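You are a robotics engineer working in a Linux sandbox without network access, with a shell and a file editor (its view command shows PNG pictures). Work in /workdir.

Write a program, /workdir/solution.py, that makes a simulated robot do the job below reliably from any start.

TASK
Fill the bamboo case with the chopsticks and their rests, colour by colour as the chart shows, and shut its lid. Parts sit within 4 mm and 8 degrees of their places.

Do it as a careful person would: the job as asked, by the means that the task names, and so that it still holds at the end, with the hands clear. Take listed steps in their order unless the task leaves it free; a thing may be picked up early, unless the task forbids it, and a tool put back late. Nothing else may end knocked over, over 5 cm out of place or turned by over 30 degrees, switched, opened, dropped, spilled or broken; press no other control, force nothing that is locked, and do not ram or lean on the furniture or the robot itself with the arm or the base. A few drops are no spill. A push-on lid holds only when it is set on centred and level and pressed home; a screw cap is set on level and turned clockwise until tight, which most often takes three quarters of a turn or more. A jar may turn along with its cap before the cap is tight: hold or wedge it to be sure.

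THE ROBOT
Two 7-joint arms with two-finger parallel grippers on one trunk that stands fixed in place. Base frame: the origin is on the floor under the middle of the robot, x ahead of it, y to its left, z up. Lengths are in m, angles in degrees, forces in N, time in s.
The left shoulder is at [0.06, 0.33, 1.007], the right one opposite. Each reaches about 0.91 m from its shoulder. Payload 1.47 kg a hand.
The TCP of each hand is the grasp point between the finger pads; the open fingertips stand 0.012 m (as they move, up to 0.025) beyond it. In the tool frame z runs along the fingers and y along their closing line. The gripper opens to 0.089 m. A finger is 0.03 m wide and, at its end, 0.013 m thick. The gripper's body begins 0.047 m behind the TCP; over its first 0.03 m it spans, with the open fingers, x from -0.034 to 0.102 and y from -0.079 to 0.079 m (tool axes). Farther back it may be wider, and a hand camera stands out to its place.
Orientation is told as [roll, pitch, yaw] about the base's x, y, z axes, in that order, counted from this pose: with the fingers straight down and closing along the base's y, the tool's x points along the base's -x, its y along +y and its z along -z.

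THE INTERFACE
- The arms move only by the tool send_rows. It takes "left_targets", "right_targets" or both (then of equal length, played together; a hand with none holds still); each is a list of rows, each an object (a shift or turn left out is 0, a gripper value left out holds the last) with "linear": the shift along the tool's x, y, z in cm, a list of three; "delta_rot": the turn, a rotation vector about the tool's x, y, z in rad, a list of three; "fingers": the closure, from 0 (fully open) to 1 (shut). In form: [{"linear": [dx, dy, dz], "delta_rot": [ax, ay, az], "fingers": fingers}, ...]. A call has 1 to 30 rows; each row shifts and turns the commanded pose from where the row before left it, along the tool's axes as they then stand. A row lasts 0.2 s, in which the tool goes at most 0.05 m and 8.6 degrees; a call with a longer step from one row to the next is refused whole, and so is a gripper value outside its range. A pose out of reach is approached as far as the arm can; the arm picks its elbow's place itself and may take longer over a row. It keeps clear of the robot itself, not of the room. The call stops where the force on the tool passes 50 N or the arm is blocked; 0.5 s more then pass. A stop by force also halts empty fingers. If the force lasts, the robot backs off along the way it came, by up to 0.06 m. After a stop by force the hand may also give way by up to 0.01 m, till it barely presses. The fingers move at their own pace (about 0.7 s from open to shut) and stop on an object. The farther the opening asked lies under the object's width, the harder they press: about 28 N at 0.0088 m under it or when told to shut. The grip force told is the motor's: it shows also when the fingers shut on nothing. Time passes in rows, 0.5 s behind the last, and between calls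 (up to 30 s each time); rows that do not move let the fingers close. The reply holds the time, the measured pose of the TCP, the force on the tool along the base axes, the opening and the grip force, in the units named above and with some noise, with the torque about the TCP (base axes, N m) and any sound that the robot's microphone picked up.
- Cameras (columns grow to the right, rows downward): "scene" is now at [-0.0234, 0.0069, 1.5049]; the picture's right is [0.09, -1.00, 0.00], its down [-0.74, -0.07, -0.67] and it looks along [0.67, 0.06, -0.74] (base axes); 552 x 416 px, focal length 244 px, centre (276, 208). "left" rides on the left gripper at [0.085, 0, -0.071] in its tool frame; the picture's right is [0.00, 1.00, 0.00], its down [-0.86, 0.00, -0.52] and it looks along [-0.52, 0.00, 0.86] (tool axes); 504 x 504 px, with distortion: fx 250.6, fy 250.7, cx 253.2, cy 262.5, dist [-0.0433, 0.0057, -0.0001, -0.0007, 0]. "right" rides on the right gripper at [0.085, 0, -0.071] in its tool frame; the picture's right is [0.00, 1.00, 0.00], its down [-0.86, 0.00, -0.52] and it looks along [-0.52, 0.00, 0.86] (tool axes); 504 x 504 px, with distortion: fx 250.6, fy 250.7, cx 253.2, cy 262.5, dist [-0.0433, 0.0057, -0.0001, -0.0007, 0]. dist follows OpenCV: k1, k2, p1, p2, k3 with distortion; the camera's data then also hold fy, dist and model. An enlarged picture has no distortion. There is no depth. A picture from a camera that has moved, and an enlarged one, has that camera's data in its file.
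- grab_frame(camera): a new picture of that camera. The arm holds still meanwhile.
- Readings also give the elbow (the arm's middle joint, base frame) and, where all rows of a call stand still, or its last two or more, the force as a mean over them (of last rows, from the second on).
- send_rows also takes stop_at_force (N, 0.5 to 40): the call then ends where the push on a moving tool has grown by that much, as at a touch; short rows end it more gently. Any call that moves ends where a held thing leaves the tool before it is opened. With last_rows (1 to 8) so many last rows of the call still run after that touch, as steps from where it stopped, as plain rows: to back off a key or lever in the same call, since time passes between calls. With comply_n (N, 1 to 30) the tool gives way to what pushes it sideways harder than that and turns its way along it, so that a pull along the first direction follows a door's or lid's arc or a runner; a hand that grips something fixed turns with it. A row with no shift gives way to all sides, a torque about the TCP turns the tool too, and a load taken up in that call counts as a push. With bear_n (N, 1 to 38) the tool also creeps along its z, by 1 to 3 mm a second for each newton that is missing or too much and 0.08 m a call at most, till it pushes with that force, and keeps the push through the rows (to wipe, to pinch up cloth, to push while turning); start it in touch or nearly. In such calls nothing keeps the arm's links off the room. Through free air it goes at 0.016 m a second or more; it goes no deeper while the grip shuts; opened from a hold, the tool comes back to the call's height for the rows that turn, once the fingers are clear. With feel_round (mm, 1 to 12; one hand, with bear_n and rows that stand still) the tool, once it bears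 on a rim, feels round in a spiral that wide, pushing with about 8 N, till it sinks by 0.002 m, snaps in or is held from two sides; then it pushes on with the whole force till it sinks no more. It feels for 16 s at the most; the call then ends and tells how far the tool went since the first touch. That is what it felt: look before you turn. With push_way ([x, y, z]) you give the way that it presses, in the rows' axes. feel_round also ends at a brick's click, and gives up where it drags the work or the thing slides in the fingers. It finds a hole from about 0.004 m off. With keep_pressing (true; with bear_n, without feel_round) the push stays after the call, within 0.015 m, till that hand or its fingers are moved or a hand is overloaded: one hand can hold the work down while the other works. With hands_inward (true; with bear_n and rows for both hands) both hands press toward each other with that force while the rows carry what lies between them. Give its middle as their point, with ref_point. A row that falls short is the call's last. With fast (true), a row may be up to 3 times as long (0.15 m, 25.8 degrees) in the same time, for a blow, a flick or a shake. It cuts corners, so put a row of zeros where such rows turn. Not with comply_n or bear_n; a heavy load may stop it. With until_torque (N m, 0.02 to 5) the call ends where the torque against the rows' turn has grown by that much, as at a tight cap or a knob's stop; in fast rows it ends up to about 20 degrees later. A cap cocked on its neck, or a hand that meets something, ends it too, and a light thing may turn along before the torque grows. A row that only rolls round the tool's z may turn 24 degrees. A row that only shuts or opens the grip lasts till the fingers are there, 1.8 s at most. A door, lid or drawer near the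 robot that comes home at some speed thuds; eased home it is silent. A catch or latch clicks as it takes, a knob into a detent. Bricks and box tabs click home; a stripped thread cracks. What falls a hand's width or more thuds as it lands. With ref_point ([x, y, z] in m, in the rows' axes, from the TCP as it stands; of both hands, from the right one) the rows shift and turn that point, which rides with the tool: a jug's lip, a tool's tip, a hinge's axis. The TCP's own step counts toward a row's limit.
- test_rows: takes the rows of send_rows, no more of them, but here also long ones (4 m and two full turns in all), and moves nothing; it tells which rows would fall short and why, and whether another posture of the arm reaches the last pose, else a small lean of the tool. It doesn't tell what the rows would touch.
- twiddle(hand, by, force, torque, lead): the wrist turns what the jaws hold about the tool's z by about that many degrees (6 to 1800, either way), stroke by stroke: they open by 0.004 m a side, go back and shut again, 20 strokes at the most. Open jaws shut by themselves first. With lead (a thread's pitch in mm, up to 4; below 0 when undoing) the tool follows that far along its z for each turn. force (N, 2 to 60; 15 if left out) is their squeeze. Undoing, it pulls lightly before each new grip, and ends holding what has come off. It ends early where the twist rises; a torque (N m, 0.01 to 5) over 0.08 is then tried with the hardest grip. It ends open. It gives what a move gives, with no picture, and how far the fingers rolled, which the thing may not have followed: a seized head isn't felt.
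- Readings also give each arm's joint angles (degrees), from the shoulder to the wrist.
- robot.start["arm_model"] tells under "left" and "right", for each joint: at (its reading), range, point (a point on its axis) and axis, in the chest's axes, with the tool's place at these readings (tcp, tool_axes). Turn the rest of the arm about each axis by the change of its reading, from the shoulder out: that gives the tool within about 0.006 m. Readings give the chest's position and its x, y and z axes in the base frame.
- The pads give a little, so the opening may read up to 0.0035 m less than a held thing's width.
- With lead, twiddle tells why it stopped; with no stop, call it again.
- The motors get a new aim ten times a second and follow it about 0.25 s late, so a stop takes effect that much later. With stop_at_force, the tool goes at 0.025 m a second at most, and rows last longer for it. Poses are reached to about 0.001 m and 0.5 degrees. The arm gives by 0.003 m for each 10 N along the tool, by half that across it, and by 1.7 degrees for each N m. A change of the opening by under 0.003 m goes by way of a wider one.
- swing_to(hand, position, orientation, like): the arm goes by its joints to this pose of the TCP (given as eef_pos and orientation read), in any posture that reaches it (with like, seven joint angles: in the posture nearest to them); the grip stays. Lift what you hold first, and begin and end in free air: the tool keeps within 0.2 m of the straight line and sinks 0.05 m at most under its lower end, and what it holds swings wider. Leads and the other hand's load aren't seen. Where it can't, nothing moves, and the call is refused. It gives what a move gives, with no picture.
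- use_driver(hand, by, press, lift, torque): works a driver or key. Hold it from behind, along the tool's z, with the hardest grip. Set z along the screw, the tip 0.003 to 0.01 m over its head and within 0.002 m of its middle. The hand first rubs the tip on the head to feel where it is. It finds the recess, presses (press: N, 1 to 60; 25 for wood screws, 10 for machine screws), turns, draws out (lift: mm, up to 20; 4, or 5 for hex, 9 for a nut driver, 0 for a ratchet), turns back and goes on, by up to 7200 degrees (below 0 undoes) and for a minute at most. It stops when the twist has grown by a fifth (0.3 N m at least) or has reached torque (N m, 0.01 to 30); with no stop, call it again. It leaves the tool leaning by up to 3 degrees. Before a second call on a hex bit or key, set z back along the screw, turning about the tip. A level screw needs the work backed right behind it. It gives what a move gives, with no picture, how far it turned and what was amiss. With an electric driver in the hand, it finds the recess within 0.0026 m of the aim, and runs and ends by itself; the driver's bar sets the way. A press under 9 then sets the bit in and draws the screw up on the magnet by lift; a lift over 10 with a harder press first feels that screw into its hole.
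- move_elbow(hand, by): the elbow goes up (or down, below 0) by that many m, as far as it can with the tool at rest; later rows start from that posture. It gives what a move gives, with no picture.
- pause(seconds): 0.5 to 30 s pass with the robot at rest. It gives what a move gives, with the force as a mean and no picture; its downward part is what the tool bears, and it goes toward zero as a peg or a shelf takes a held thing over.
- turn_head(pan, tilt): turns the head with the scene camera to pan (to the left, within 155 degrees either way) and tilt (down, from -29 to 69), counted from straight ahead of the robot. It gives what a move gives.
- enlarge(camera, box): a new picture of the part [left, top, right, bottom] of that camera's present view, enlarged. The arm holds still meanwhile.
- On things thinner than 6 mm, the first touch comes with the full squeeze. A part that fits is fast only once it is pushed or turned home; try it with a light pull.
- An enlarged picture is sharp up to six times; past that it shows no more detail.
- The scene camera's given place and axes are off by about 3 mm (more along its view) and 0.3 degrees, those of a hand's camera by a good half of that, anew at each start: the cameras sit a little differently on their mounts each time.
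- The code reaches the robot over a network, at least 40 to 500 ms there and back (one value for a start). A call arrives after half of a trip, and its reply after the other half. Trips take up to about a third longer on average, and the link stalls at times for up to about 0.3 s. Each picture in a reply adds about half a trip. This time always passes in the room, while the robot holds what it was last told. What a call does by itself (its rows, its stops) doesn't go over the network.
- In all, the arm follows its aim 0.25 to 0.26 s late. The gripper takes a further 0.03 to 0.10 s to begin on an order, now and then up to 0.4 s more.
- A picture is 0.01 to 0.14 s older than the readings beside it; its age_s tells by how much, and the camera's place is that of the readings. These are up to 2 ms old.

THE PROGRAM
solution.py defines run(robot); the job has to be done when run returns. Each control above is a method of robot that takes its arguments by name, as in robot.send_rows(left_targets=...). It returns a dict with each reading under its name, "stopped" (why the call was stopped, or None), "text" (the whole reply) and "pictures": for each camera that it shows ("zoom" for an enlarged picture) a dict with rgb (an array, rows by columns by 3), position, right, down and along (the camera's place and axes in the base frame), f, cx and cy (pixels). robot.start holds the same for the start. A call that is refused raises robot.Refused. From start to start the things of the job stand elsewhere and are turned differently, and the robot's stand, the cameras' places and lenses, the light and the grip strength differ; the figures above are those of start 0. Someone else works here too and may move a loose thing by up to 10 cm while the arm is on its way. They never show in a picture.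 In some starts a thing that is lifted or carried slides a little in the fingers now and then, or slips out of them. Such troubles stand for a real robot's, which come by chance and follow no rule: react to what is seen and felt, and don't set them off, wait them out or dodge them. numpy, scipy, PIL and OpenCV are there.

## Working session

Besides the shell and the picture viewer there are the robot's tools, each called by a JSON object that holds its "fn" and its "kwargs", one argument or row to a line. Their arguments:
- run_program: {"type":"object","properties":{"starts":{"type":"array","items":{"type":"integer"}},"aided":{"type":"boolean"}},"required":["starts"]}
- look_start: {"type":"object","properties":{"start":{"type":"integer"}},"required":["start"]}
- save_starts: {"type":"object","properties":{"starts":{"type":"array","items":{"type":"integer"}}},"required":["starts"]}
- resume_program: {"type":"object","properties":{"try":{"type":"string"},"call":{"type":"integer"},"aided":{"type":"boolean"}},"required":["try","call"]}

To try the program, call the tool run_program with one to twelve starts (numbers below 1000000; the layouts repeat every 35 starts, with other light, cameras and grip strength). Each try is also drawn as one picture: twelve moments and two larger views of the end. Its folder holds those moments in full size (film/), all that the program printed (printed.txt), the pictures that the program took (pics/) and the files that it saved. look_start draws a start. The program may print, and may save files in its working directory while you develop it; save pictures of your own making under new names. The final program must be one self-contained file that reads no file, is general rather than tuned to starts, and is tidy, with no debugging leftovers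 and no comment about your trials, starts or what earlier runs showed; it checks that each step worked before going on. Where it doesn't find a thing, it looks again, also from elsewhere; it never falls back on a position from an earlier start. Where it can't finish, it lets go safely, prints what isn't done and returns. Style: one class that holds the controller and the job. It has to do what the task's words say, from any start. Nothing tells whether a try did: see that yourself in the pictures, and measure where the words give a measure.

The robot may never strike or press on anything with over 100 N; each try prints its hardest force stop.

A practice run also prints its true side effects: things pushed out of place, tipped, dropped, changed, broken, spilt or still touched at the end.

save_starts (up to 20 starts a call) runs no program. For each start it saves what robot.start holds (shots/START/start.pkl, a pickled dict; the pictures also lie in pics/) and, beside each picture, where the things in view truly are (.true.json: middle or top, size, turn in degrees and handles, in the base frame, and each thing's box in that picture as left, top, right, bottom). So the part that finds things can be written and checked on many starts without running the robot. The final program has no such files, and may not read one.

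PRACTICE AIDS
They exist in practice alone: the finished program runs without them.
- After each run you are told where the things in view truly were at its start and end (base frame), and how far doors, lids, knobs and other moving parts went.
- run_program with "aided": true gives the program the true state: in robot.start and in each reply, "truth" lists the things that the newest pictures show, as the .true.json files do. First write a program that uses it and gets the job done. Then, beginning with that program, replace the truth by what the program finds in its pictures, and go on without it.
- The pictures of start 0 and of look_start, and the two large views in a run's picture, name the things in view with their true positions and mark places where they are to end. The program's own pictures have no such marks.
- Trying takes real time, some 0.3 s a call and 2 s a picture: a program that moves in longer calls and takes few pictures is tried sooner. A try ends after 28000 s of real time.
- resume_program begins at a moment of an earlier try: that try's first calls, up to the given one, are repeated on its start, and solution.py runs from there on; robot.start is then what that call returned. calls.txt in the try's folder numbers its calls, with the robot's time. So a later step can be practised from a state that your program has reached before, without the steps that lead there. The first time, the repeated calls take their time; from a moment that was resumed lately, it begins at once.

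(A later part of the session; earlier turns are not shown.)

```bash
cd /workdir; cat src/g_find.py src/h_job.py
```

```text
    # ------------------------------------------------------------------ finding things

    def scan(self, picture, pattern, low, high, height, cell, degrees, count):
        """The level poses within an area, best first, at which the picture as seen from above shows the pattern."""
        xs, ys = (np.arange(a, b, cell) for a, b in zip(low, high))
        pixels = self.project(picture, np.stack(np.broadcast_arrays(xs[:, None], ys, height), -1))
        pad = int(0.25 / cell)
        views = {colour: np.pad(cv2.GaussianBlur(self.sample(picture.like[colour], pixels), (0, 0), 0.7), pad, mode="edge")
                 for colour, *_ in pattern}

        def mean(colour, stroke, yaw):
            points = line(stroke[:2], stroke[2:], 8 * cell / MM) * MM @ turn("z", yaw)[:2, :2].T
            cells = pad + np.round(points / cell).astype(int)
            return sum(views[colour][i:i + len(xs), k:k + len(ys)] for i, k in cells) / len(cells)

        best, yaws = np.zeros((2, len(xs), len(ys)), np.float32)
        for yaw in range(0, 360, degrees):
            score = 1.0
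            for colour, stroke, *flanks in pattern:
                contrast = mean(colour, stroke, yaw) - reduce(np.maximum, (mean(colour, flank, yaw) for flank in flanks))
                score = score * contrast.clip(0.02, 0.8)
            yaws[score > best] = yaw
            best = np.maximum(best, score)
        best = best ** (1 / len(pattern)) * ((pixels > 0) & (pixels < picture.rgb.shape[1::-1])).all(2)
        peaks = np.argwhere((best == cv2.dilate(best, np.ones((7, 7)))) & (best > 0.04))
        return [(best[i, k], (np.array([xs[i], ys[k], height]), turn("z", yaws[i, k])))
                for i, k in sorted(peaks, key=lambda peak: -best[tuple(peak)])[:count]]

    def spot_case(self, picture):
        """Seeks the case anywhere ahead, at any table height while that isn't known. Tells whether it was found."""
        heights = [self.table] if self.table else np.arange(0.6, 0.92, 0.04)
        guesses = [guess for height in heights
                   for guess in self.scan(picture, CASE_PATTERN, (0.2, -0.7), (1.0, 0.7), height + RIM, 0.006, 4, 3)]
        best = 0.45, self.case
        for (_, (p, R)), flip in product(sorted(guesses, key=lambda guess: -guess[0])[:4], (0, 180)):
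            self.case = p - RIM * UP, R @ turn("z", flip)
            for radii in (COARSE, FINE):
                self.case = self.fit([picture], self.case_outline, self.case, (0.03, 0.03, 0 if self.table else 0.03, 0, 0, 0.1), radii)
            best = max(best, (self.match([picture], self.case_outline, self.case), self.case), key=lambda result: result[0])
        self.place_case(best[1])
        return best[0] > 0.45

    def track_case(self, pictures, radii=FINE[1:], leeway=0.0003):
        """Trims the case's pose. Tells whether the pictures, the last above all, agree with it."""
        pose = self.fit(pictures, self.case_outline, self.case, (leeway, leeway, 0, 0, 0, 5 * leeway), radii)
        log('    case', np.round(1000 * self.to_case(pose[0]), 1), '%.2f' % angle_between(pose[1], self.case[1]), '%.2f' % self.match(pictures[-1:], self.case_outline, pose, 1.0))
        if self.match(pictures[-1:], self.case_outline, pose, doubt=1.0) < 0.55:
            return False
        self.place_case(pose)
        return True

    def place_case(self, pose):
        self.case = pose
        for slot in self.slots:
            if slot.part:
                slot.part.pose = self.seat(slot)

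    def spot_lid(self, pictures):
        """Finds how far the lid stands open. Tells whether the pictures show it."""
        shares = {degrees: self.match(pictures, self.lid_outline, self.lid_pose(degrees)) for degrees in np.arange(0, 135, 0.75)}
        degrees = max(shares, key=shares.get)
        log('    lid', degrees, '%.2f' % shares[degrees], 'shut %.2f' % shares[0])
        if shares[degrees] > 0.35:
            self.lid_angle = degrees
        return shares[degrees] > 0.35

    def colour_at(self, kind, pictures, pose):
        """The colour that the pictures show where a part of this kind would have its own, or None."""
        p, R = pose
        xs = np.linspace(BAND_START + 0.005, STICK_HALF - 0.005, 12) if kind == "chopstick" else np.linspace(-0.018, 0.018, 12)
        points = p + xs[:, None] * R[:, 0] + (0.001 if kind == "chopstick" else 0.006) * UP
        seen = np.concatenate([self.in_sight(picture, points) for picture in pictures])
        samples = {colour: np.concatenate([self.sample(picture.like[colour], self.project(picture, points[None]))[0] for picture in pictures])
                   for colour in COLOURS}
        likeness = {colour: np.percentile(samples[colour][seen], 70) if seen.any() else 0.0 for colour in COLOURS}
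        log('        colours', np.round(list(likeness.values()), 2)) if 0 else 0
        best = max(COLOURS, key=likeness.get)
        return best if likeness[best] > 0.08 else None

    def fit_part(self, part, pictures, pose, roll, radii=FINE):
        """The part's pose near the given one, and the share of its outline that the pictures bear out."""
        outline = partial(self.part_outline, part, roll)
        depth = len(pictures) > 1
        leeway = (0.01, 0.01, 0.005 * depth, 0, 0.05 * depth, 0.1) if part.kind == "chopstick" else (0.01, 0.01, 0.0005, 0, 0, 0.3)
        pose = self.fit(pictures, outline, pose, leeway, radii)
        share = self.match(pictures, outline, pose) * (1 if self.colour_at(part.kind, pictures, pose) == part.colour else 0.4)
        return Record(share=share, pose=pose, roll=roll)

    def best_stance(self, part, pictures, guess):
        """Tries the ways in which a part may lie that the first picture shows at the guess, the usual way first."""
        eye, (p, R) = self.station(pictures[0])[0], guess
        if part.kind == "chopstick":
            stances = [(self.table + height, 0) for height in (STICK_Z, BUTT_RADIUS, RIM + 0.002)]
        else:
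            floors = [self.ground([p])[0]]
            floors += [self.table + height for height in (FLOOR, STICK_Z + BUTT_RADIUS) if floors[0] > self.table]
            stances = [(floor + REST_HALF[2], roll) for roll, floor in product((0, 90, 180, 270), floors)]
        best = None
        for height, roll in stances:
            pose = eye + (p - eye) * (height - eye[2]) / (p[2] - eye[2]), R
            result = self.fit_part(part, pictures, pose, roll, (0.007,) + FINE)
            result.share -= 0.08 * (roll != 0)
            best = result if best is None or result.share > best.share else best
            if best.share > 0.85 or best.share < 0.15 or len(pictures) == 1:
                break
        return best

    def spot_part(self, part, pictures, middle, reach, need):
        """Seeks a part round a place, wherever no other part is known to lie. Gives how well it is borne out, or 0."""
        def shows(picture, pose):
            return self.in_sight(picture, self.hallmark(part.kind, pose)[None] + 0.008 * UP)[0]

        def taken(pose):
            return any(self.coincide((part.kind, pose), (other.kind, other.pose)) for other in self.parts if other is not part and other.pose)

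        stick = part.kind == "chopstick"
        pattern = [(colour or part.colour, *strokes) for colour, *strokes in (STICK_PATTERN if stick else REST_PATTERN)]
        area = middle[:2] - reach, middle[:2] + reach, self.table + (STICK_Z if stick else REST_HALF[2])
        best = Record(share=need, pose=None, roll=0)
        for picture in pictures:
            guesses = (guess for _, guess in self.scan(picture, pattern, *area, 0.002, 2 if stick else 10, 60))
            for guess in islice((guess for guess in guesses if not taken(guess) and shows(picture, guess)), 4):
                others = [other for other in pictures if other is not picture and shows(other, guess)]
                others.sort(key=lambda other: np.linalg.norm(other.eye - guess[0]))
                result = self.best_stance(part, [picture] + others[:3], guess)
                result.share -= 0.25 * any(self.coincide((part.kind, result.pose), (part.kind, pose)) for pose in part.mirages)
                log('      guess', part.colour, part.kind, np.round(result.pose[0], 3), '%.2f' % result.share, result.roll, len(others))
                best = result if result.share > best.share and not taken(result.pose) else best
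                if best.share > 0.75:
                    break
            if best.share > 0.75:
                break
        part.pose, part.roll = best.pose, best.roll
        return best.share if best.pose else 0.0

    @staticmethod
    def hallmark(kind, pose):
        """The middle of a part's coloured piece."""
        return pose[0] + (kind == "chopstick") * (BAND_START + STICK_HALF) / 2 * pose[1][:, 0]

    def coincide(self, one, other):
        """Whether the coloured pieces of two parts, each given as its kind and pose, are the same piece."""
        along, across, _ = abs((self.hallmark(*one) - self.hallmark(*other)) @ level_axes(other[1][1][:, 0]))
        return along < 0.025 and across < (0.007 if one[0] == other[0] == "chopstick" else 0.011)

    def spot_chart(self, picture):
        """Seeks the chart's column of five swatches. Gives their colours from the hinge on, and the column's place."""
        cell, (x, y, _) = 0.002, self.case[0]
        ys, zs = np.arange(y - 0.6, y + 0.6, cell), self.table + np.arange(0.45, -0.15, -cell)
        wall = np.stack(np.broadcast_arrays(x + 0.35, ys, zs[:, None]), -1)
        pixels = self.project(picture, wall)
        views = {colour: cv2.blur(self.sample(like, pixels), (7, 3)) for colour, like in picture.like.items()}
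        best = 0.06, None
        for pitch, slant in product(np.arange(0.024, 0.052, 0.0015) / cell, np.linspace(-0.3, 0.3, 7)):
            def at(view, rows):
                return np.roll(view, (-round(rows * pitch), -round(rows * pitch * slant)), (0, 1))

            contrasts = np.array([views[c] - np.maximum(at(views[c], -0.5), at(views[c], 0.5)) for c in COLOURS])
            swatches = contrasts.max(0).clip(0, 0.3) * (np.minimum(at(views["wood"], -0.5), at(views["wood"], 0.5)) > 0.35)
            score = np.prod([at(swatches, row) for row in range(-2, 3)], 0) ** 0.2
            spot = np.unravel_index(score.argmax(), score.shape)
            order = [COLOURS[at(contrasts.argmax(0), row)[spot]] for row in range(-2, 3)] if score[spot] > best[0] else []
            if len(set(order)) == len(COLOURS):
                eye = self.station(picture)[0]
                best = score[spot], (order, eye + (wall[spot] - eye) * (self.table + CHART_MIDDLE - eye[2]) / (wall[spot][2] - eye[2]))
        return best

    # ------------------------------------------------------------------ looking round

    def views(self, target, distance, count, hands=None, varied=False):
        """Pictures of the target from so many different places, taken by the nearest hand that can."""
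        for hand in hands or sorted(HANDS, key=lambda hand: np.linalg.norm(self.shoulder[hand] - target)):
            spots = self.viewpoints(hand, target, distance, (20, 40) if varied else (20,))
            yaw = self.heading(hand, self.aim[hand])[1]
            chosen = [min(spots, key=lambda spot: spot.lean + abs(spot.yaw - yaw) / 4)] if spots else []
            while 0 < len(chosen) < min(count, len(spots)):
                chosen.append(max(spots, key=lambda spot: min(
                    np.linalg.norm(spot.eye - other.eye) + (0.003 if varied else -0.0005) * angle_between(spot.pose[1], other.pose[1])
                    for other in chosen)))
            pictures = [self.snap(hand) for spot in sorted(chosen, key=lambda spot: spot.yaw) if self.travel(hand, spot.pose, 0.08)]
            if pictures:
                return pictures
        return []

    def overview(self):
        """The sharp scene picture of the work and the chart."""
        x, y, _ = self.case[0]
        return self.panorama([(x + ahead, y + side, self.table + height) for ahead, height in ((-0.25, 0), (0.35, 0.2)) for side in (-0.45, 0.45)])

    def regain_case(self):
        """Finds the case and its lid anew, from afar and then closely. Gives the pictures."""
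        log('    REGAIN CASE')
        before = self.case[0]
        for _ in range(3):
            for hand in HANDS:
                self.park(hand)
            scene = self.overview()
            if self.track_case([scene], FINE, 0.003) or self.spot_case(scene):
                self.spot_lid([scene])
                pictures = [scene] + self.views(self.from_case([0, -0.02, 0.01]), 0.25, 2)
                if self.track_case(pictures, FINE, 0.003):
                    self.spot_lid(pictures)
                    self.home = self.home + self.case[0] - before
                    return pictures
        raise RuntimeError("the case can't be found")

    def find_case(self):
        pan, tilt = self.robot.start["head pan, tilt"]
        for swing in 0, 30, -30:
            if swing:
                self.reading = self.robot.turn_head(pan=pan + swing, tilt=tilt)
            if self.spot_case(self.panorama()):
                self.table = self.case[0][2]
                return
        raise RuntimeError("the case can't be found")

    def calibrate(self, scene):
        """Learns from views of the case how the cameras sit on their mounts, and the height of the table."""
        pictures = [scene]
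        for hand in HANDS:
            pictures += self.views(self.from_case([0, -0.02, 0.01]), 0.27, 4, hands=[hand], varied=True)
        for radii in COARSE[1:], FINE[1:]:
            self.case = self.fit(pictures, self.case_outline, self.case, (0.02, 0.02, 0.01, 0, 0, 0.1), radii, calibrate=True)
        self.table = self.case[0][2]
        shares = [self.match([picture], self.case_outline, self.case) for picture in pictures]
        log('calibrated', np.round(shares, 2), np.round(1000 * self.case[0], 1), {c: np.round(1000 * m, 1) for c, m in self.mounts.items()})
        return min(shares[1:], default=0) > 0.6

    def read_chart(self, scene):
        _, chart = self.spot_chart(scene)
        for side in () if chart else (0.3, 0.0, -0.3):
            for picture in self.views(self.case[0] + [0.1, side, 0.1], 0.3, 4, varied=True):
                chart = chart or self.spot_chart(picture)[1]
            if chart:
                break
        else:
            if not chart:
                raise RuntimeError("the chart can't be read")
        order, (x, y, _) = chart
        self.far_edge = x - 0.02
        board = np.stack(np.broadcast_arrays(x, y + np.arange(-0.34, 0.45, 0.03)[:, None], self.table + np.arange(0, 0.28, 0.03)), -1)
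        self.fixtures.append(self.balls(board, 0.025))
        # Of a pair, the stick with less room beside it goes in first.
        self.slots = [Record(kind=kind, colour=colour, v=(2 - row) * ROW_PITCH + side * first * PAIR_HALF, part=None)
                      for row, (colour, first) in enumerate(zip(order, (1, 1, 1, 1, -1)))
                      for kind, side in (("chopstick", 1), ("chopstick", -1), ("rest", 0))]
        log('chart', order, x, y)

    def find_parts(self, parts, pictures):
        """Seeks the lost ones among the parts in the pictures, and looks more closely where these leave a doubt."""
        middle = np.array([self.far_edge - 0.3, self.case[0][1]])
        for part in sorted(parts, key=lambda part: part.colour == "black"):
            for _ in range(2):
                if part.pose is None and 0 < self.spot_part(part, pictures, middle, np.array([0.3, 0.55]), 0.5) < 0.7:
                    guess = part.pose
                    log('  CLOSER')
                    if not self.spot_part(part, self.views(guess[0], 0.22, 2), guess[0], 0.06, 0.6):
                        part.mirages.append(guess)
                        continue
                break
            if part.pose: log('  known', part.colour, part.kind, np.round(part.pose[0], 3), part.roll, self.err(part, part.pose))
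        return all(part.pose for part in parts)

    def search(self, parts, near):
        """Looks for lost parts: first near the given place, then for all loose parts all over the table."""
        x, y, _ = self.case[0]
        places = [(x + ahead, y + side) for ahead in (-0.05, -0.2, 0.1) for side in (0.27, -0.27, 0.0)]
        log('  SEARCH', [(part.colour, part.kind) for part in parts if not part.pose], near)
        if self.find_parts(parts, self.views(np.array([*near[:2], self.table]), 0.27, 2)):
            return
        scene = self.regain_case()[0]
        if self.find_parts(parts, [scene]):
            return
        for place in places:
            pictures = self.views(np.array([*place, self.table]), 0.27, 2)
            self.drop_mirages(pictures)
            if self.find_parts(self.loose_parts(), pictures + [scene]):
                return

    def loose_parts(self):
        return [part for part in self.parts if all(slot.part is not part for slot in self.slots)]

    def drop_mirages(self, pictures):
        """Forgets the parts whose places the pictures show empty."""
        for part in self.loose_parts():
            if part.pose and any(self.in_sight(picture, self.part_balls(part)[:, :3] + 0.004 * UP).all() for picture in pictures):
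                if self.fit_part(part, pictures, part.pose, part.roll).share < 0.3:
                    log('  GONE', part.colour, part.kind)
                    part.pose = None

    def survey(self):
        for hand in HANDS:
            self.unfold(hand)
        self.find_case()
        for _ in range(3):
            scene = self.overview()
            self.mounts = {camera: np.zeros(6) for camera in self.mounts}
            if self.track_case([scene], FINE, 0.005) or self.spot_case(scene):
                self.spot_lid([scene])
                if not self.slots:
                    self.read_chart(scene)
                if self.calibrate(scene):
                    break
            for hand in HANDS:
                self.park(hand)
        else:
            raise RuntimeError("the cameras don't agree on where the case is")
        self.home = self.case[0]
        pictures = [scene]
        for side in -0.27, 0.27:
            pictures += self.views(self.case[0] + [-0.02, side, 0], 0.3, 2)
        self.spot_lid(pictures)
        if not self.find_parts(self.parts, pictures):
            self.search(self.parts, self.case[0])
        rails = np.vstack([line((x, -0.02, 0.003), (x, 0.02, 0.003), 0.004) for x in (-RACK_RAIL, RACK_RAIL)])
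        self.fixtures += [self.balls(part.pose[0] + rails @ part.pose[1].T, 0.003) for part in self.parts if part.pose and self.is_racked(part)]

    # ------------------------------------------------------------------ the job

    def is_seated(self, seen, slot, slack):
        """Whether a part, as it was seen, sits in the slot. A point that lies on the divider makes the butt sink."""
        (p, R), (q, S) = seen.pose, self.seat(slot)
        along, across, rise = R[:, 0] @ S
        if slot.kind == "chopstick":
            straight = along > 0 and abs(across) < 0.025 and -0.015 * slack < rise < 0.035
        else:
            straight = not seen.roll and abs(across) < 0.1
        return straight and abs((p - q) @ S).max() < 0.003 * slack

    def fill(self, slot):
        """Brings a part of the slot's kind and colour to sit in it."""
        last = None
        for attempt in range(10):
            parts = [part for part in self.loose_parts() if (part.kind, part.colour) == (slot.kind, slot.colour)]
            if not all(part.pose for part in parts):
                self.search(parts, self.pose(last.hand)[0] if last else self.case[0])
            parts = [part for part in parts if part.pose]
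            for part in parts:
                if self.is_seated(part, slot, 1.0 if attempt < 3 else 1.3):
                    slot.part, part.pose = part, self.seat(slot)
                    log('  SEATED')
                    return
            if not parts:
                return
            parts = [part for part in parts if self.in_case(part.pose[0]) or (last and part is last.part)] or parts
            seat = self.seat(slot)
            plans = [plan for plan in (self.plan_next(part, seat) for part in parts) if plan]
            if not plans:
                shift = self.plan_room(parts[0], slot)
                log('  ROOM', shift)
                if shift is None:
                    return
                self.slide_case(shift)
                continue
            last = plan = max(plans, key=lambda plan: (plan.seat is not seat, plan.cost))
            log(slot.colour, slot.kind, '%.3f' % slot.v, plan.hand, 'cost %.1f' % plan.cost, plan.grip.name, 'pitch %.0f' % np.degrees(np.arcsin(plan.grip.pose[1][0, 2])), 'rolls', plan.pick.roll, plan.drop.roll, 'direct' if plan.seat is seat else 'STOPOVER', 'clock', self.reading['clock'], '%.0f' % (time.time() - T0), 'droop %.3f' % self.droop(plan.hand))
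            if self.droop(plan.hand) > 0.03:
                self.park(plan.hand)
            if self.take(plan) and self.put(plan):
                hover = self.aim[plan.hand]
                self.examine(plan.hand, plan.part, [hover, self.aside(plan.hand, plan.part, hover, plan.grip.width + 0.0035)])

    def inspect(self):
        """Looks over the filled case and takes back the slots whose parts aren't seen in them."""
        def borne_out(slot, pictures):
            seen = self.fit_part(slot.part, pictures, self.seat(slot), 0)
            log('  inspect', slot.colour, slot.kind, '%.2f' % seen.share, np.round(1000 * (seen.pose[0] - self.seat(slot)[0]) @ self.case[1], 1), np.round(np.degrees(rotvec(self.case[1].T @ seen.pose[1])), 1), self.err(slot.part, self.seat(slot)))
            return seen.share > 0.5 and self.is_seated(seen, slot, 1.3)

        pictures = [picture for u in (-0.09, 0.06) for picture in self.views(self.from_case([u, -0.02, 0.01]), 0.22, 2)]
        if not (pictures and self.track_case(pictures)):
            pictures = self.regain_case()
        for slot in self.slots:
            if slot.part and not borne_out(slot, pictures) and not borne_out(slot, self.views(slot.part.pose[0], 0.19, 3) or pictures):
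                slot.part.pose, slot.part = None, None

    def pack(self):
        for _ in range(3):
            for slot in self.slots:
                if not slot.part:
                    self.fill(slot)
            self.inspect()
            missing = ["%s %s" % (slot.colour, slot.kind) for slot in self.slots if not slot.part]
            if not missing:
                return
        raise RuntimeError("not in its place: " + ", ".join(missing))

    def do_job(self):
        try:
            self.survey()
            self.pack()
            self.shut_lid()
            print("Done: the case is packed and its lid is shut.")
        except (RuntimeError, self.robot.Refused) as trouble:
            log('NOT DONE', trouble)
            print("Not done: %s. %d of %d parts are packed and the lid isn't shut."
                  % (trouble, len(self.parts) - len(self.loose_parts()), len(self.parts)))
        for hand in HANDS:
            if self.held[hand]:
                self.set_down(hand)
        for hand in HANDS if self.case else ():
            self.park(hand)
```

```bash
cd /workdir; cat t11.py; echo ------; cat sm.py; echo ------; cat t_plan.py; echo ------; cat t5.py; echo -----; cat offline.py; echo ----; cat replay.py; ls runs | tail -20; df -h . | tail -1
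```

```text
from replay import *
def contrasts(j,part,picture,pose):
    p,R=pose
    corners=j.project(picture,p+(np.array(list(product((-1,1),repeat=3)))*(REST_HALF-[0,0,0.001]))@R.T)
    hull=cv2.convexHull(np.float32(corners))[:,0]; mid=hull.mean(0)
    span=max(0.0025*picture.focal[0]/np.linalg.norm(p-picture.eye),2.0); out=[]
    for a,b in zip(hull,np.roll(hull,-1,0)):
        n=unit((b-a)[::-1]*[1,-1]); n*=np.sign(n@(a-mid)); pts=line(a,b,span)[1:-1]
        if len(pts):
            f=lambda im:(j.sample(im,(pts-span*n)[None])-j.sample(im,(pts+span*n)[None]))[0]
            out.append(np.maximum(f(picture.like[part.colour]),abs(f(picture.light))*0.7))
    return np.concatenate(out) if out else np.zeros(1)
if __name__=='__main__':
  for s in sys.argv[1:]:
    run='019_start'+s; j=state(run,11); P=[next(panos(j,run))]+[shot(j,run,k) for k in range(8,12)]
    T=make(int(s)).parts; part=j.parts[-1]; x,y,_=j.case[0]; o=[]; seen=[]
    pattern=[(c or 'black',*st) for c,*st in REST_PATTERN]
    G=[(t,t.pose) for t in T if t.kind=='rest']+[(part,g) for p in P for _,g in j.scan(p,pattern,(x-0.35,y-0.55),(x+0.3,y+0.55),j.table+0.0085,0.002,10,6) if min(np.linalg.norm(j.hallmark(t.kind,t.pose)[:2]-g[0][:2]) for t in T)>0.02]
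    for t,g in G:
        Q=[p for p in P if j.in_sight(p,g[0][None]+0.008*UP)[0]]
        if not Q: continue
        r=j.fit_part(t,Q,g,0,(0.007,)+FINE)
        if r.share<0.5 and t is part or any(np.linalg.norm(r.pose[0]-q)<0.01 for q in seen): continue
        seen.append(r.pose[0]); C=[contrasts(j,t,p,r.pose) for p in Q]
        o.append('%s %.2f [%s]'%('FALSE' if t is part else t.colour,r.share,' '.join('%d/%d'%(100*np.percentile(c,15),100*np.median(c)) for c in C)))
    print(s,'; '.join(o),flush=True)
------
# summary of a run's logs
import re,sys,glob,numpy as np
def vs(l): return [np.array([float(x) for x in m.replace(',',' ').split()]) for m in re.findall(r'\[([-\d., e+]+)\]',l)]
for f in sorted(glob.glob(f'runs/{sys.argv[1]}_start*/log.txt')):
    L=[l.rstrip() for l in open(f) if not l.startswith('      ')]; s=f.split('start')[1].split('/')[0]; o=[]; cur=None; n=0
    for i,l in enumerate(L):
        if re.match(r'(red|yellow|green|blue|black) ',l):
            w=l.split(); new=w[0]+w[1][0]+w[2]
            if new==cur: o.append('again:'+w[0]+w[1][0]+('/stop' if 'STOPOVER' in prev else ''))
            cur=new; prev=l; n=0
        if l.startswith('    lifted'): n=-1
        if l.startswith('    creep') and n<0:
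            n-=1
            if n==-3: o.append('feel:'+cur)
        if l.startswith('    examine') and 'TRUE' in l:
            v=vs(l); top=v[-1][1]
            if n<0 and top>0.7645: o.append('HIGH:'+cur)
            if n==0 and (np.linalg.norm(v[0])>6 or float(l.split()[3])<0.55): o.append('MOVED?:'+cur)
        for k in ('SLIPPED','PUT BACK','NO ROUTE','MOVE FAILED','SEARCH','REGAIN','CLOSER','SOUND','GONE','ROOM','DRAG','Traceback','NOT DONE','MIRAGE'):
            if k in l: o.append(k)
    out=[]
    for x in o:
        if out and out[-1][0]==x: out[-1][1]+=1
        else: out.append([x,1])
    print(s,L[-1],' '.join(x+('*%d'%k if k>1 else '') for x,k in out)[:500])
------
from offline import *
for s in [int(a) for a in sys.argv[1:]]:
    j=make(s); t0=time.time(); o=[]; last=None
    for slot in j.slots:
        for it in range(4):
            seat=j.seat(slot); seated=[x.part for x in j.slots]
            P=[j.plan_next(p,seat) for p in j.parts if (p.kind,p.colour)==(slot.kind,slot.colour) and not any(p is q for q in seated)]
            P=[p for p in P if p]
            if not P:
                sh=j.plan_room([p for p in j.parts if (p.kind,p.colour)==(slot.kind,slot.colour) and p not in seated][0],slot)
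                if sh is not None: o.append('SLIDE%s'%(sh@j.case[1]*100)[:2].round()); j.place_case((j.case[0]+sh,j.case[1])); continue
                o.append('NONE:%s%s'%(slot.colour,slot.kind[0])); break
            p=max(P,key=lambda p:p.cost+20*(p.seat is not seat)+100*(it>0 and p.part is last)); last=p.part
            old=p.part.pose
            pick=j.hand_pose(old,p.grip,p.pick.roll); p.part.in_hand=pick[1].T@(old[0]-pick[0]),pick[1].T@old[1]@turn('x',p.pick.roll)
            goal=j.backed(j.hand_pose(p.drop.pose,p.grip,p.drop.roll),0,0.03)
            if not j.route(p.hand,j.backed(j.backed(pick,0,0.012),0.04),goal,p.grip.width,j.obstacles(without=p.part),j.load(p.part)): o.append('NOROUTE')
            if not j.route(p.hand,j.parking(p.hand),j.backed(pick,0.05),p.pick.opening,j.obstacles()): o.append('NOWAY')
            (j.vacated.append(old[0]) if slot.kind=='rest' else j.racked.append(old)) if it==0 else 0
            p.part.pose=p.seat
            o.append('%s%s%.0f'%('' if p.seat is seat else 'via%s'%np.round(j.to_case(p.seat[0])[:2],2),p.hand[0],p.cost))
            if p.seat is seat: slot.part=p.part; break
    print(s,'%.0fs'%(time.time()-t0),' '.join(o),flush=True)
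------
from replay import *
def setup(run,n,si,hand,name,pr,dr,stop=None):
    j=state(run,n); pose=frames(run)[n]['hand'][0]
    part=min([p for p in j.parts if p.pose and p.kind=='chopstick'],key=lambda p:np.linalg.norm(p.pose[0]-(pose[0]+0.06*pose[1][:,2])))
    g=min([g for g in j.grips(part) if g.name==name],key=lambda g:angle_between(j.hand_pose(part.pose,g,pr)[1],pose[1]))
    pick=j.hand_pose(part.pose,g,pr); start=j.backed(j.backed(pick,0,0.012),0.04)
    part.in_hand=pick[1].T@(part.pose[0]-pick[0]),pick[1].T@part.pose[1]@turn('x',pr)
    goal=j.backed(j.hand_pose(j.seat(j.slots[si]),g,dr),0,0.032); balls=j.obstacles(without=part)
    return j,hand,start,goal,g.width,balls,j.load(part)
C=[setup('018_start1034',90,10,'left',(0,0.0),-10,21),setup('018_start1020',28,3,'left',(180,0.0),-27,0),setup('018_start1023',34,13,'right',(0,0.0),-10,21),setup('018_start1023',50,4,'left',(180,-0.025),-27,28)]
for j,hand,a,b,w,balls,load in C:
    t=time.time(); r=j.route(hand,a,b,w,balls,load)
    print(hand,a[0],b[0],'yaw',j.heading(hand,a)[1],j.heading(hand,b)[1],'room',1000*j.clearance(hand,a,w,balls,load),1000*j.clearance(hand,b,w,balls,load),r and len(r),'%.1f s'%(time.time()-t))
    if not r: print(np.array([1000*j.clearance(hand,p,w,balls,load) for p in j.blend(hand,a,b)]).round())
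    else: print(np.array([p[0] for p in r[::3]]).round(2).tolist())
-----
import sys,pickle,json,time,types,glob,numpy as np
np.set_printoptions(suppress=True,linewidth=200,precision=2)
def log(*a): pass
def sound(r): return []
exec(''.join(open(f).read() for f in sorted(glob.glob('/workdir/src/*.py'))))
class Rob: pass
def truth(s):
    T={}
    for c in ['scene','left','right']:
        for t in json.load(open(f'/workdir/shots/{s%35}/pics/000_{c}.true.json'))['things']: T[(t['name'],tuple(t['centre']))]=t
    return [t for t in T.values() if 'yaw' in t and 'lid' not in t['name']]
def make(s):
    r=Rob(); r.start=pickle.load(open(f'/workdir/shots/{s%35}/start.pkl','rb')); j=CasePacker(r); j.table=0.74; j.parts=[]
    for t in truth(s):
        c=np.array(t['centre']); R=turn('z',t['yaw'])
        if 'case' in t['name']: j.case=(np.array([c[0],c[1],0.74]),R)
        elif t['name'].split()[0] in COLOURS:
            kind='rest' if t['name'].endswith('rest') else 'chopstick'; c[2]=0.7485 if kind=='rest' else 0.758
            j.parts.append(Record(number=len(j.parts),kind=kind,colour=t['name'].split()[0],pose=(c,R),roll=0,mirages=[],failures=Counter()))
            if kind=='chopstick':
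                for e in (-1,1): j.fixtures.append(j.balls(c+line((e*RACK_RAIL,-0.014,0.003),(e*RACK_RAIL,0.014,0.003),0.004)@R.T,0.003))
    j.slots=[Record(kind=k,colour=c,v=(2-r)*ROW_PITCH+sd*(1 if r<4 else -1)*PAIR_HALF,part=None) for r,c in enumerate(COLOURS) for k,sd in (('chopstick',1),('chopstick',-1),('rest',0))]
    j.home=j.case[0]; return j
def yaw(R): return np.degrees(np.arctan2(R[1,0],R[0,0]))
def pic(j,name,d):
    p=j.picture(name.split('_')[0] if name[0] in 'lr' else 'scene',d); p.hand=d.get('hand'); return p
def pano(j,D):
    w=D['scene']; canvas=cv2.resize(np.float32(w['rgb']),None,fx=3,fy=3,interpolation=cv2.INTER_CUBIC); base=canvas.copy()
    for k in D:
        if not k.startswith('tile'): continue
        z=D[k]; sc=3*w['f']/z['f']; sh=[3*w[c]-sc*(z[c]-0.5)-0.5 for c in('cx','cy')]
        l,t=int(sh[0])+2,int(sh[1])+2; r,b=l+548,t+412
        sharp=cv2.warpAffine(np.float32(z['rgb']),np.column_stack([sc*np.eye(2),sh]),(r,b),flags=cv2.INTER_CUBIC,borderMode=cv2.BORDER_REPLICATE)[t:,l:]
        reg=canvas[t:b,l:r]; reg[:]=sharp*np.median((reg+1)/(sharp.clip(0)+1))
    return j.picture('scene',{**w,'rgb':canvas.clip(0,255),**{k:3*w[k] for k in('f','cx','cy')}})
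def overlay(j,p,outline,pose,size=360,pad=12,radius=0.0015):
    E=j.edges(p,outline,pose,radius); P,g,m=E.points,E.gradient,E.miss
    if not len(P): return np.zeros((size,size,3),np.uint8)
    u=j.project(p,P); c=(u.min(0)+u.max(0))/2; sc=size/((u.max(0)-u.min(0)).max()+2*pad)
    im=cv2.warpAffine(p.rgb.astype(np.uint8)[:,:,::-1],np.column_stack([sc*np.eye(2),size/2-sc*(c-0.5)-0.5]),(size,size),flags=cv2.INTER_CUBIC)
    for q,e,gg in zip((u-c)*sc+size/2-0.5,m,g):
        ok=abs(e)<max(0.0008*np.linalg.norm(gg),1.0)
        cv2.circle(im,tuple(np.round(q*16).astype(int)),18,(255,255,0) if ok else (255,0,255),-1,cv2.LINE_AA,4)
    return im
CasePacker.err=lambda *a:''
----
from offline import *
import mm,re
_C={}
def frames(run):
    if run not in _C:
        D=[];f=open(f'/workdir/runs/{run}/dump.pkl','rb')
        while True:
            try: D.append(pickle.load(f))
            except EOFError: break
        fs=[x[:-4] for x in sorted(glob.glob(f'/workdir/runs/{run}/pics/*_[lr]*.png')) if '/000_' not in x]
        k=0
        for d in D:
            while k<len(fs) and np.linalg.norm(np.array(json.load(open(fs[k]+'.json'))['position'])-d['eye'])>3e-4: k+=1
            d['file']=fs[k] if k<len(fs) else None; k+=1
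        _C[run]=D
    return _C[run]
def state(run,n):
    d=frames(run)[n]; j=make(int(run.split('start')[1])); j.case,j.table,j.mounts,j.lid_angle=d['case'],d['table'],dict(d['mounts']),d['lid']; j.home=j.case[0]
    j.parts=[Record(number=i,kind=k,colour=c,pose=p,roll=r,in_hand=h,mirages=[],failures=Counter()) for i,(k,c,p,r,h) in enumerate(d['parts'])]
    return j
def shot(j,run,n):
    d=frames(run)[n]; x=json.load(open(d['file']+'.json')); x['rgb']=cv2.imread(d['file']+'.png')[:,:,::-1]
    p=j.picture(d['camera'],x); p.hand=d['hand']; return p
def true_pose(run,n,kind,colour,near):
    name=colour+(' chopstick' if kind=='chopstick' else ' chopstick rest')
    c=[t for t in frames(run)[n]['things'] if t['name']==name]
    return min(c,key=lambda t:np.linalg.norm(np.array(t['centre'])-near)) if c else None
def panos(j,run):
    fs=[x[:-4] for x in sorted(glob.glob(f'/workdir/runs/{run}/pics/*.png')) if '/000_' not in x]; out=[]
    def rd(f): x=json.load(open(f+'.json')); x['rgb']=cv2.imread(f+'.png')[:,:,::-1]; return x
    for i,f in enumerate(fs):
        if f.endswith('scene') and i+1<len(fs) and fs[i+1].endswith('zoom'):
            D={'scene':rd(f)}; k=i+1
            while k<len(fs) and fs[k].endswith('zoom'): D['tile%d'%k]=rd(fs[k]); k+=1
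            yield pano(j,D)
016_start54
016_start76
017_start119
017_start3
017_start76
018_start1015
018_start1020
018_start1023
018_start1027
018_start1034
018_start1045
019_start1050
019_start1051
019_start1055
019_start1056
019_start1058
019_start1068
019_start1069
019_start1076
020_start0
/dev/vda        252G  2.1G   80G   3% /
```

```bash
cd /workdir; cp -r src src_019; cat runs/019_start1076/log.txt | grep -v '^      ' | cut -c1-200 | head -150
```

```text
unfolded left [-22.6, -25.3, -14.6, 127.4, -6.2, 77.2, -34.6] 0.001
unfolded right [-8.0, -27.5, -26.0, 127.0, -12.0, 78.4, -28.7] 0.005
    case [-0.1  0.1  0. ] 0.07 0.88
    lid 120.75 0.89 shut 0.04
chart ['red', 'yellow', 'green', 'blue', 'black'] 0.9290766605295234 0.5297303150542572
    parked left [24.6, -40.9, -47.1, 125.3, -28.6, 85.5, -12.4] 0.044
    swung [-21.5, -25.1, -15.3, 127.0, -6.5, 77.6, -33.9] -0.000 None
calibrated [0.94 0.89 0.96 0.96 0.96 0.99 0.94 0.99 0.9 ] [668.8  50.5 740. ] {'scene': array([ 1.6,  0.5, -3.4, -1.9, -7.4,  3.8]), 'left': array([-0.5,  0.5, -3.3, -1.4, -5.3, -2.9]), 'right': array
    parked right [-71.0, -26.5, 24.5, 126.5, 10.9, 78.3, -51.2] 0.005
    swung [-9.1, -27.3, -25.2, 127.1, -11.4, 78.2, -29.3] 0.007 None
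    lid 120.0 0.70 shut 0.05
  known red chopstick [0.699 0.383 0.757] 0 TRUE-est [ 0.7 -0.4  1.3] yaw -0.1 tilt 0 z [0.754, 0.761]
  known yellow chopstick [0.699 0.327 0.757] 0 TRUE-est [ 0.9 -0.   1.4] yaw -0.2 tilt 0 z [0.754, 0.761]
  known green chopstick [0.699 0.412 0.757] 0 TRUE-est [ 0.9 -0.6  0.6] yaw 0.0 tilt 0 z [0.754, 0.761]
  known blue chopstick [0.699 0.299 0.757] 0 TRUE-est [ 0.7 -0.   1.1] yaw 0.0 tilt 0 z [0.754, 0.761]
  CLOSER
    parked left [3.3, -30.8, -34.5, 126.6, -17.1, 79.8, -24.4] 0.013
  known red chopstick [ 0.699 -0.185  0.758] 0 TRUE-est [-1.3  0.2  0.1] yaw -0.1 tilt 0 z [0.754, 0.761]
  known yellow chopstick [ 0.699 -0.239  0.76 ] 0 TRUE-est [-0.9  1.6 -1.9] yaw -1.2 tilt 0 z [0.754, 0.761]
  CLOSER
  known green chopstick [ 0.699 -0.213  0.759] 0 TRUE-est [-1.4  0.5 -1. ] yaw -0.0 tilt 0 z [0.754, 0.761]
  CLOSER
  known blue chopstick [ 0.699 -0.157  0.759] 0 TRUE-est [-1.5  0.4 -0.7] yaw -0.1 tilt 0 z [0.754, 0.761]
  known red rest [ 0.513 -0.139  0.749] 0 TRUE-est [-0.4 -1.  -1.1] yaw -0.5 tilt 0 z [0.74, 0.757]
  known yellow rest [0.539 0.41  0.748] 0 TRUE-est [ 1.6 -0.1 -0.3] yaw -0.3 tilt 0 z [0.74, 0.757]
  known green rest [ 0.457 -0.158  0.749] 0 TRUE-est [-0.6  1.6 -1.1] yaw -0.2 tilt 0 z [0.74, 0.757]
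  known blue rest [0.536 0.234 0.748] 0 TRUE-est [-0.5  0.7 -0.3] yaw -1.5 tilt 0 z [0.74, 0.757]
  known black chopstick [0.699 0.355 0.756] 0 TRUE-est [ 0.5 -0.3  1.7] yaw -0.0 tilt 0 z [0.754, 0.761]
  known black chopstick [ 0.698 -0.127  0.754] 0 TRUE-est [-1.6  1.9  3.6] yaw -0.1 tilt 0 z [0.754, 0.761]
  CLOSER
  known black rest [ 0.502 -0.228  0.748] 0 TRUE-est [-1.4  0.6 -0.3] yaw -0.4 tilt 0 z [0.74, 0.757]
red chopstick 0.084 right cost 3.1 (0, 0.0) pitch 10 rolls -10 21 direct clock 227.2 507 droop -0.001
    examine red chopstick 0.98 1.00 0 [-0.2  0.2  0.4] [-0.   0.  -0.1] TRUE-est [-1.1  0.  -0.3] yaw 0.1 tilt 0 z [0.754, 0.761]
    creep [-0.2  0.6  0. ] [-0.2, 0.1, -0.4] False
    gripped 0.0059 of 0.0060 [-0.3, 0.1, 0.6]
    lifted 0.0059 [-0.1, -0.3, 0.2]
    case [-0.1 -0.   0. ] 0.01 1.00
    creep [-0.1 -0.5 -0.3] [0.3, -0.2, -0.6] False
    lowered [1.2 0.2 0.8] [1.8, -1.1, 1.0] False
    case [ 0.  -0.3  0. ] 0.07 0.98
    examine red chopstick 0.89 0.83 0 [-2.3 -0.7 -0. ] [ 0.   0.1 -0.1] TRUE-est [ 1.3 -0.1  0. ] yaw 0.5 tilt 45 z [0.753, 0.763]
  SEATED
red chopstick 0.068 left cost 2.9 (180, 0.0) pitch 10 rolls 0 28 direct clock 262.6 547 droop 0.015
    parked right [-32.6, -24.3, -6.4, 127.2, -2.6, 77.1, -38.1] -0.002
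    examine red chopstick 0.98 0.97 0 [-0.6 -0.2  2.5] [-0.   0.2 -0.1] TRUE-est [ 1.2 -0.3 -1.1] yaw -0.1 tilt 0 z [0.754, 0.761]
    creep [-0.1 -0.3 -1.8] [-0.1, 0.3, 0.4] False
    gripped 0.0061 of 0.0060 [-0.4, 0.2, 0.3]
    lifted 0.0061 [0.6, -0.1, 0.8]
    case [ 0.3 -0.1 -0. ] 0.00 1.00
    creep [-0.5 -0.2  0.5] [0.7, -0.2, -0.3] False
    lowered [0.3 0.6 0.3] [-3.5, 0.8, 1.0] False
    case [0.5 0.1 0. ] 0.01 1.00
    examine red chopstick 0.91 1.00 0 [ 1.8 -0.7  0.3] [-0.   0.1 -0.3] TRUE-est [ 0.6  0.  -0.3] yaw 0.4 tilt 45 z [0.753, 0.763]
  SEATED
red rest 0.076 right cost 6.8 (180, 0.0) pitch 0 rolls 0 -8 direct clock 307.1 604 droop -0.002
    parked left [34.6, -49.5, -50.9, 124.6, -36.2, 91.2, -5.1] 0.073
    swung [-20.5, -25.7, -16.2, 127.5, -7.2, 77.1, -33.6] 0.005 None
    examine red rest 0.75 0.82 0 [-0.5 -1.  -0.6] [ 0.  -0.  -2.3] TRUE-est [ 0.1 -0.  -0.5] yaw 1.7 tilt 0 z [0.74, 0.757]
    creep [-0.7  0.   0.7] [-0.4, 0.4, -0.8] False
    gripped 0.0164 of 0.0160 [0.3, -0.3, 2.2]
    lifted 0.0161 [-0.6, -0.1, -0.1]
    case [ 0.1 -0.3  0. ] 0.05 0.93
    creep [-0.8  0.3  4.1] [0.1, -0.1, 0.4] True
    creep [-0.1  0.1 -0.6] [0.1, -0.8, -0.8] False
    case [-0.2  0.2 -0. ] 0.00 0.94
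    examine red rest 1.00 1.00 0 [ 1.5 -1.2 -0.2] [ 0.  -0.  -0.3] TRUE-est [-1.5  0.3 -0.8] yaw 0.6 tilt 0 z [0.745, 0.762]
  SEATED
yellow chopstick 0.046 right cost 1.9 (0, 0.0) pitch 10 rolls 0 14 direct clock 348.7 656 droop 0.009
    examine yellow chopstick 0.98 1.00 0 [ 0.3  1.3 -0.6] [-0.  -0.5 -1.2] TRUE-est [-1.2  0.3 -1.3] yaw 0.0 tilt 0 z [0.754, 0.761]
    creep [-0.1  0.   0.9] [-0.9, -0.6, -0.6] False
    gripped 0.0057 of 0.0060 [0.0, -0.3, -0.5]
    lifted 0.0057 [0.0, -0.2, -1.1]
    case [-0.1  0.3  0. ] 0.08 0.92
    creep [ 0.4  1.  -0.9] [-0.7, 0.5, -0.2] False
    lowered [1.8 0.2 0.3] [1.8, -2.1, 2.4] False
    case [-0.2 -0.   0. ] 0.02 1.00
    examine yellow chopstick 0.90 0.80 0 [-2.6  0.6  0.9] [-0.   0.4  0.2] TRUE-est [ 1.7 -0.1 -1. ] yaw 0.2 tilt 11 z [0.754, 0.762]
  SEATED
yellow chopstick 0.030 left cost 3.7 (180, -0.025) pitch 10 rolls -10 28 direct clock 387.4 707 droop 0.005
    parked right [-35.3, -24.0, -3.8, 126.4, -1.8, 77.7, -38.2] 0.004
    examine yellow chopstick 1.00 1.00 0 [-0.3  0.3  1.9] [-0.   0.6 -0.2] TRUE-est [ 1.2 -0.3 -0.5] yaw -0.1 tilt 0 z [0.754, 0.761]
    creep [0.7 0.1 0.1] [-0.4, -0.4, 0.0] False
    gripped 0.0034 of 0.0054 [-1.7, 1.1, 5.0]
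    MOVE FAILED left stopped in row 4 (left hand): the held thing left the tool; the commanded pose is now the measured one [  6.   -6.7 -41.9] 0.3 [-1.6, 34.0, -1.0, 103.4, 19.6, 34.7, -16.7] [1.1, 0
    lifted 0.0001 [1.1, 0.0, 0.5]
yellow chopstick 0.030 left cost 3.1 (180, 0.0) pitch 10 rolls -10 28 direct clock 414.5 734 droop 0.002
    examine yellow chopstick 0.98 0.97 0 [0.6 0.5 0.4] [ 0.  -0.1  0.1] TRUE-est [ 1.7 -0.8 -0.9] yaw -0.2 tilt 0 z [0.754, 0.761]
    creep [-0.   0.1  1.4] [0.8, 0.3, 0.7] False
    gripped 0.0000 of 0.0060 [-0.5, 0.1, 4.9]
yellow chopstick 0.030 left cost 4.0 (180, -0.045) pitch 0 rolls -10 28 direct clock 430.6 753 droop 0.003
    examine yellow chopstick 1.00 0.94 0 [ 1.3 -1.4 -0.4] [ 0.   0.1 -0.2] TRUE-est [ 1.4 -0.5 -0.4] yaw 0.0 tilt 0 z [0.754, 0.761]
    creep [-0.2  0.7 -0.4] [0.7, 0.5, 0.2] False
    gripped 0.0052 of 0.0050 [0.7, 0.0, 0.5]
    lifted 0.0052 [-0.1, 0.7, -0.2]
    case [ 0.4 -0.   0. ] 0.02 1.00
    creep [-0.4  0.5 -0.7] [0.3, -0.8, 0.2] False
    lowered [0.8 0.2 0.3] [-0.2, -0.5, 0.9] False
    case [ 0.1 -0.2  0. ] 0.03 1.00
    examine yellow chopstick 0.90 0.94 0 [ 0.3 -0.4  0.3] [-0.   0.2 -0.2] TRUE-est [ 0.4  0.7 -0.4] yaw -0.4 tilt 45 z [0.753, 0.763]
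  SEATED
yellow rest 0.038 left cost 0.0 (180, 0.0) pitch 0 rolls 0 0 direct clock 466.2 793 droop 0.001
    examine yellow rest 1.00 1.00 0 [ 1.3 -0.3  0.6] [ 0.   0.  -0.2] TRUE-est [ 0.3  0.3 -1. ] yaw -0.1 tilt 0 z [0.74, 0.757]
    creep [ 1.   0.5 -1. ] [-0.9, -0.6, 0.1] False
    gripped 0.0158 of 0.0160 [0.8, -0.4, -0.7]
    lifted 0.0158 [0.2, 0.0, 0.1]
    case [-0.1  0.3  0. ] 0.03 0.93
    creep [-0.4  0.   3.5] [0.1, 0.4, -0.6] True
    creep [ 0.7 -0.6  8.5] [-0.7, 0.5, 2.1] True
    creep [ 0.5 -0.9  3.5] [1.0, -0.7, 0.7] True
    creep [-0.2 -0.2  3.5] [0.1, 0.1, -0.7] True
    creep [ 0.5 -0.1  3.6] [0.1, -0.3, 0.4] True
    creep [-0.2 -0.3  8.4] [-0.3, 1.0, -0.5] True
    creep [0.  0.2 8.2] [0.4, -0.6, -0.4] True
    creep [0.3 0.2 3.4] [-1.3, -0.9, 0.8] True
    case [-0. -0.  0.] 0.06 0.96
    examine yellow rest 1.00 1.00 0 [ 0.1 -0.4  0.1] [ 0. -0.  0.] TRUE-est [-0.1  0.1 -1.1] yaw 0.4 tilt 0 z [0.745, 0.762]
  SEATED
green chopstick 0.008 right cost 1.7 (0, 0.0) pitch 10 rolls -10 7 direct clock 517.1 853 droop 0.004
    parked left [-8.7, -27.5, -25.0, 127.2, -11.7, 78.0, -29.0] 0.006
    examine green chopstick 0.95 0.93 0 [-0.1  0.2 -0.5] [-0.   0.1 -0.1] TRUE-est [-1.2  0.2 -0.5] yaw 0.1 tilt 0 z [0.754, 0.761]
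    creep [1.4 0.3 0.6] [-0.4, 0.0, 0.0] False
    gripped 0.0056 of 0.0060 [-0.1, -0.2, -0.2]
    lifted 0.0056 [-0.2, 0.5, 0.7]
    case [-0.4  0.1  0. ] 0.07 0.97
    creep [-0.5  0.7  0. ] [0.0, -0.4, 0.1] False
    lowered [ 1.3 -1.   1.7] [2.6, -0.2, 1.6] False
    case [ 0.2 -0.1  0. ] 0.02 1.00
    examine green chopstick 0.82 0.64 0 [-2.1  0.9  0.5] [0.  0.1 0.1] TRUE-est [ 0.9  0.3 -0.5] yaw 0.3 tilt 0 z [0.754, 0.761]
  SEATED
green chopstick -0.008 left cost 3.1 (180, 0.0) pitch 10 rolls 0 21 direct clock 558.7 900 droop 0.006
    parked right [-64.3, -26.4, 19.2, 127.0, 8.7, 78.0, -48.7] 0.004
    swung [-9.8, -27.3, -24.6, 127.2, -11.2, 78.2, -29.6] 0.007 None
    examine green chopstick 0.97 0.97 0 [-0.3 -0.4  1.2] [ 0.   0.3 -0. ] TRUE-est [ 1.2 -0.2 -0.5] yaw 0.0 tilt 0 z [0.754, 0.761]
    creep [-0.1  0.8  0.6] [0.3, -0.5, -0.2] False
    gripped 0.0058 of 0.0060 [-0.5, 0.0, -0.5]
    MOVE FAILED left stopped in row 7 (left hand): the held thing left the tool; the commanded pose is now the measured one [  3.1   0.5 -15. ] 0.2 [5.4, 36.3, -15.5, 95.9, 15.6, 40.1, -17.7] [0.5, 0.
    lifted 0.0 [0.5, 0.3, 0.0]
green chopstick -0.008 left cost 3.4 (180, -0.025) pitch 10 rolls 0 28 direct clock 586.7 924 droop 0.003
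    examine green chopstick 0.95 0.96 0 [-0.6 -0.1 -0.3] [0.  0.  0.4] TRUE-est [ 0.8 -0.1 -0.2] yaw -0.3 tilt 0 z [0.754, 0.761]
    creep [-0.8  0.2 -0.1] [-0.4, 0.5, -0.5] False
    gripped 0.0053 of 0.0054 [0.3, 0.1, 0.4]
    lifted 0.0053 [-0.7, 0.7, 0.2]
    case [-0.  -0.2  0. ] 0.00 1.00
    creep [-0.4  1.   1.1] [1.0, 0.0, -0.7] False
    lowered [-0.3 -0.9 -0.8] [1.0, 0.6, -0.3] False
    case [0.4 0.1 0. ] 0.02 1.00
    examine green chopstick 0.92 0.96 0 [0.3 1.7 0.2] [0.  0.5 0.5] TRUE-est [ 0.4 -0.3 -0.2] yaw -0.0 tilt 15 z [0.754, 0.762]
  SEATED
green rest 0.000 left cost 0.0 (0, 0.0) pitch 0 rolls 0 0 direct clock 621.7 955 droop 0.001
    examine green rest 0.91 0.97 0 [-0.6  0.  -0.9] [-0.   0.  -2.2] TRUE-est [-0.1  1.6 -0.3] yaw 2.0 tilt 0 z [0.74, 0.757]
```

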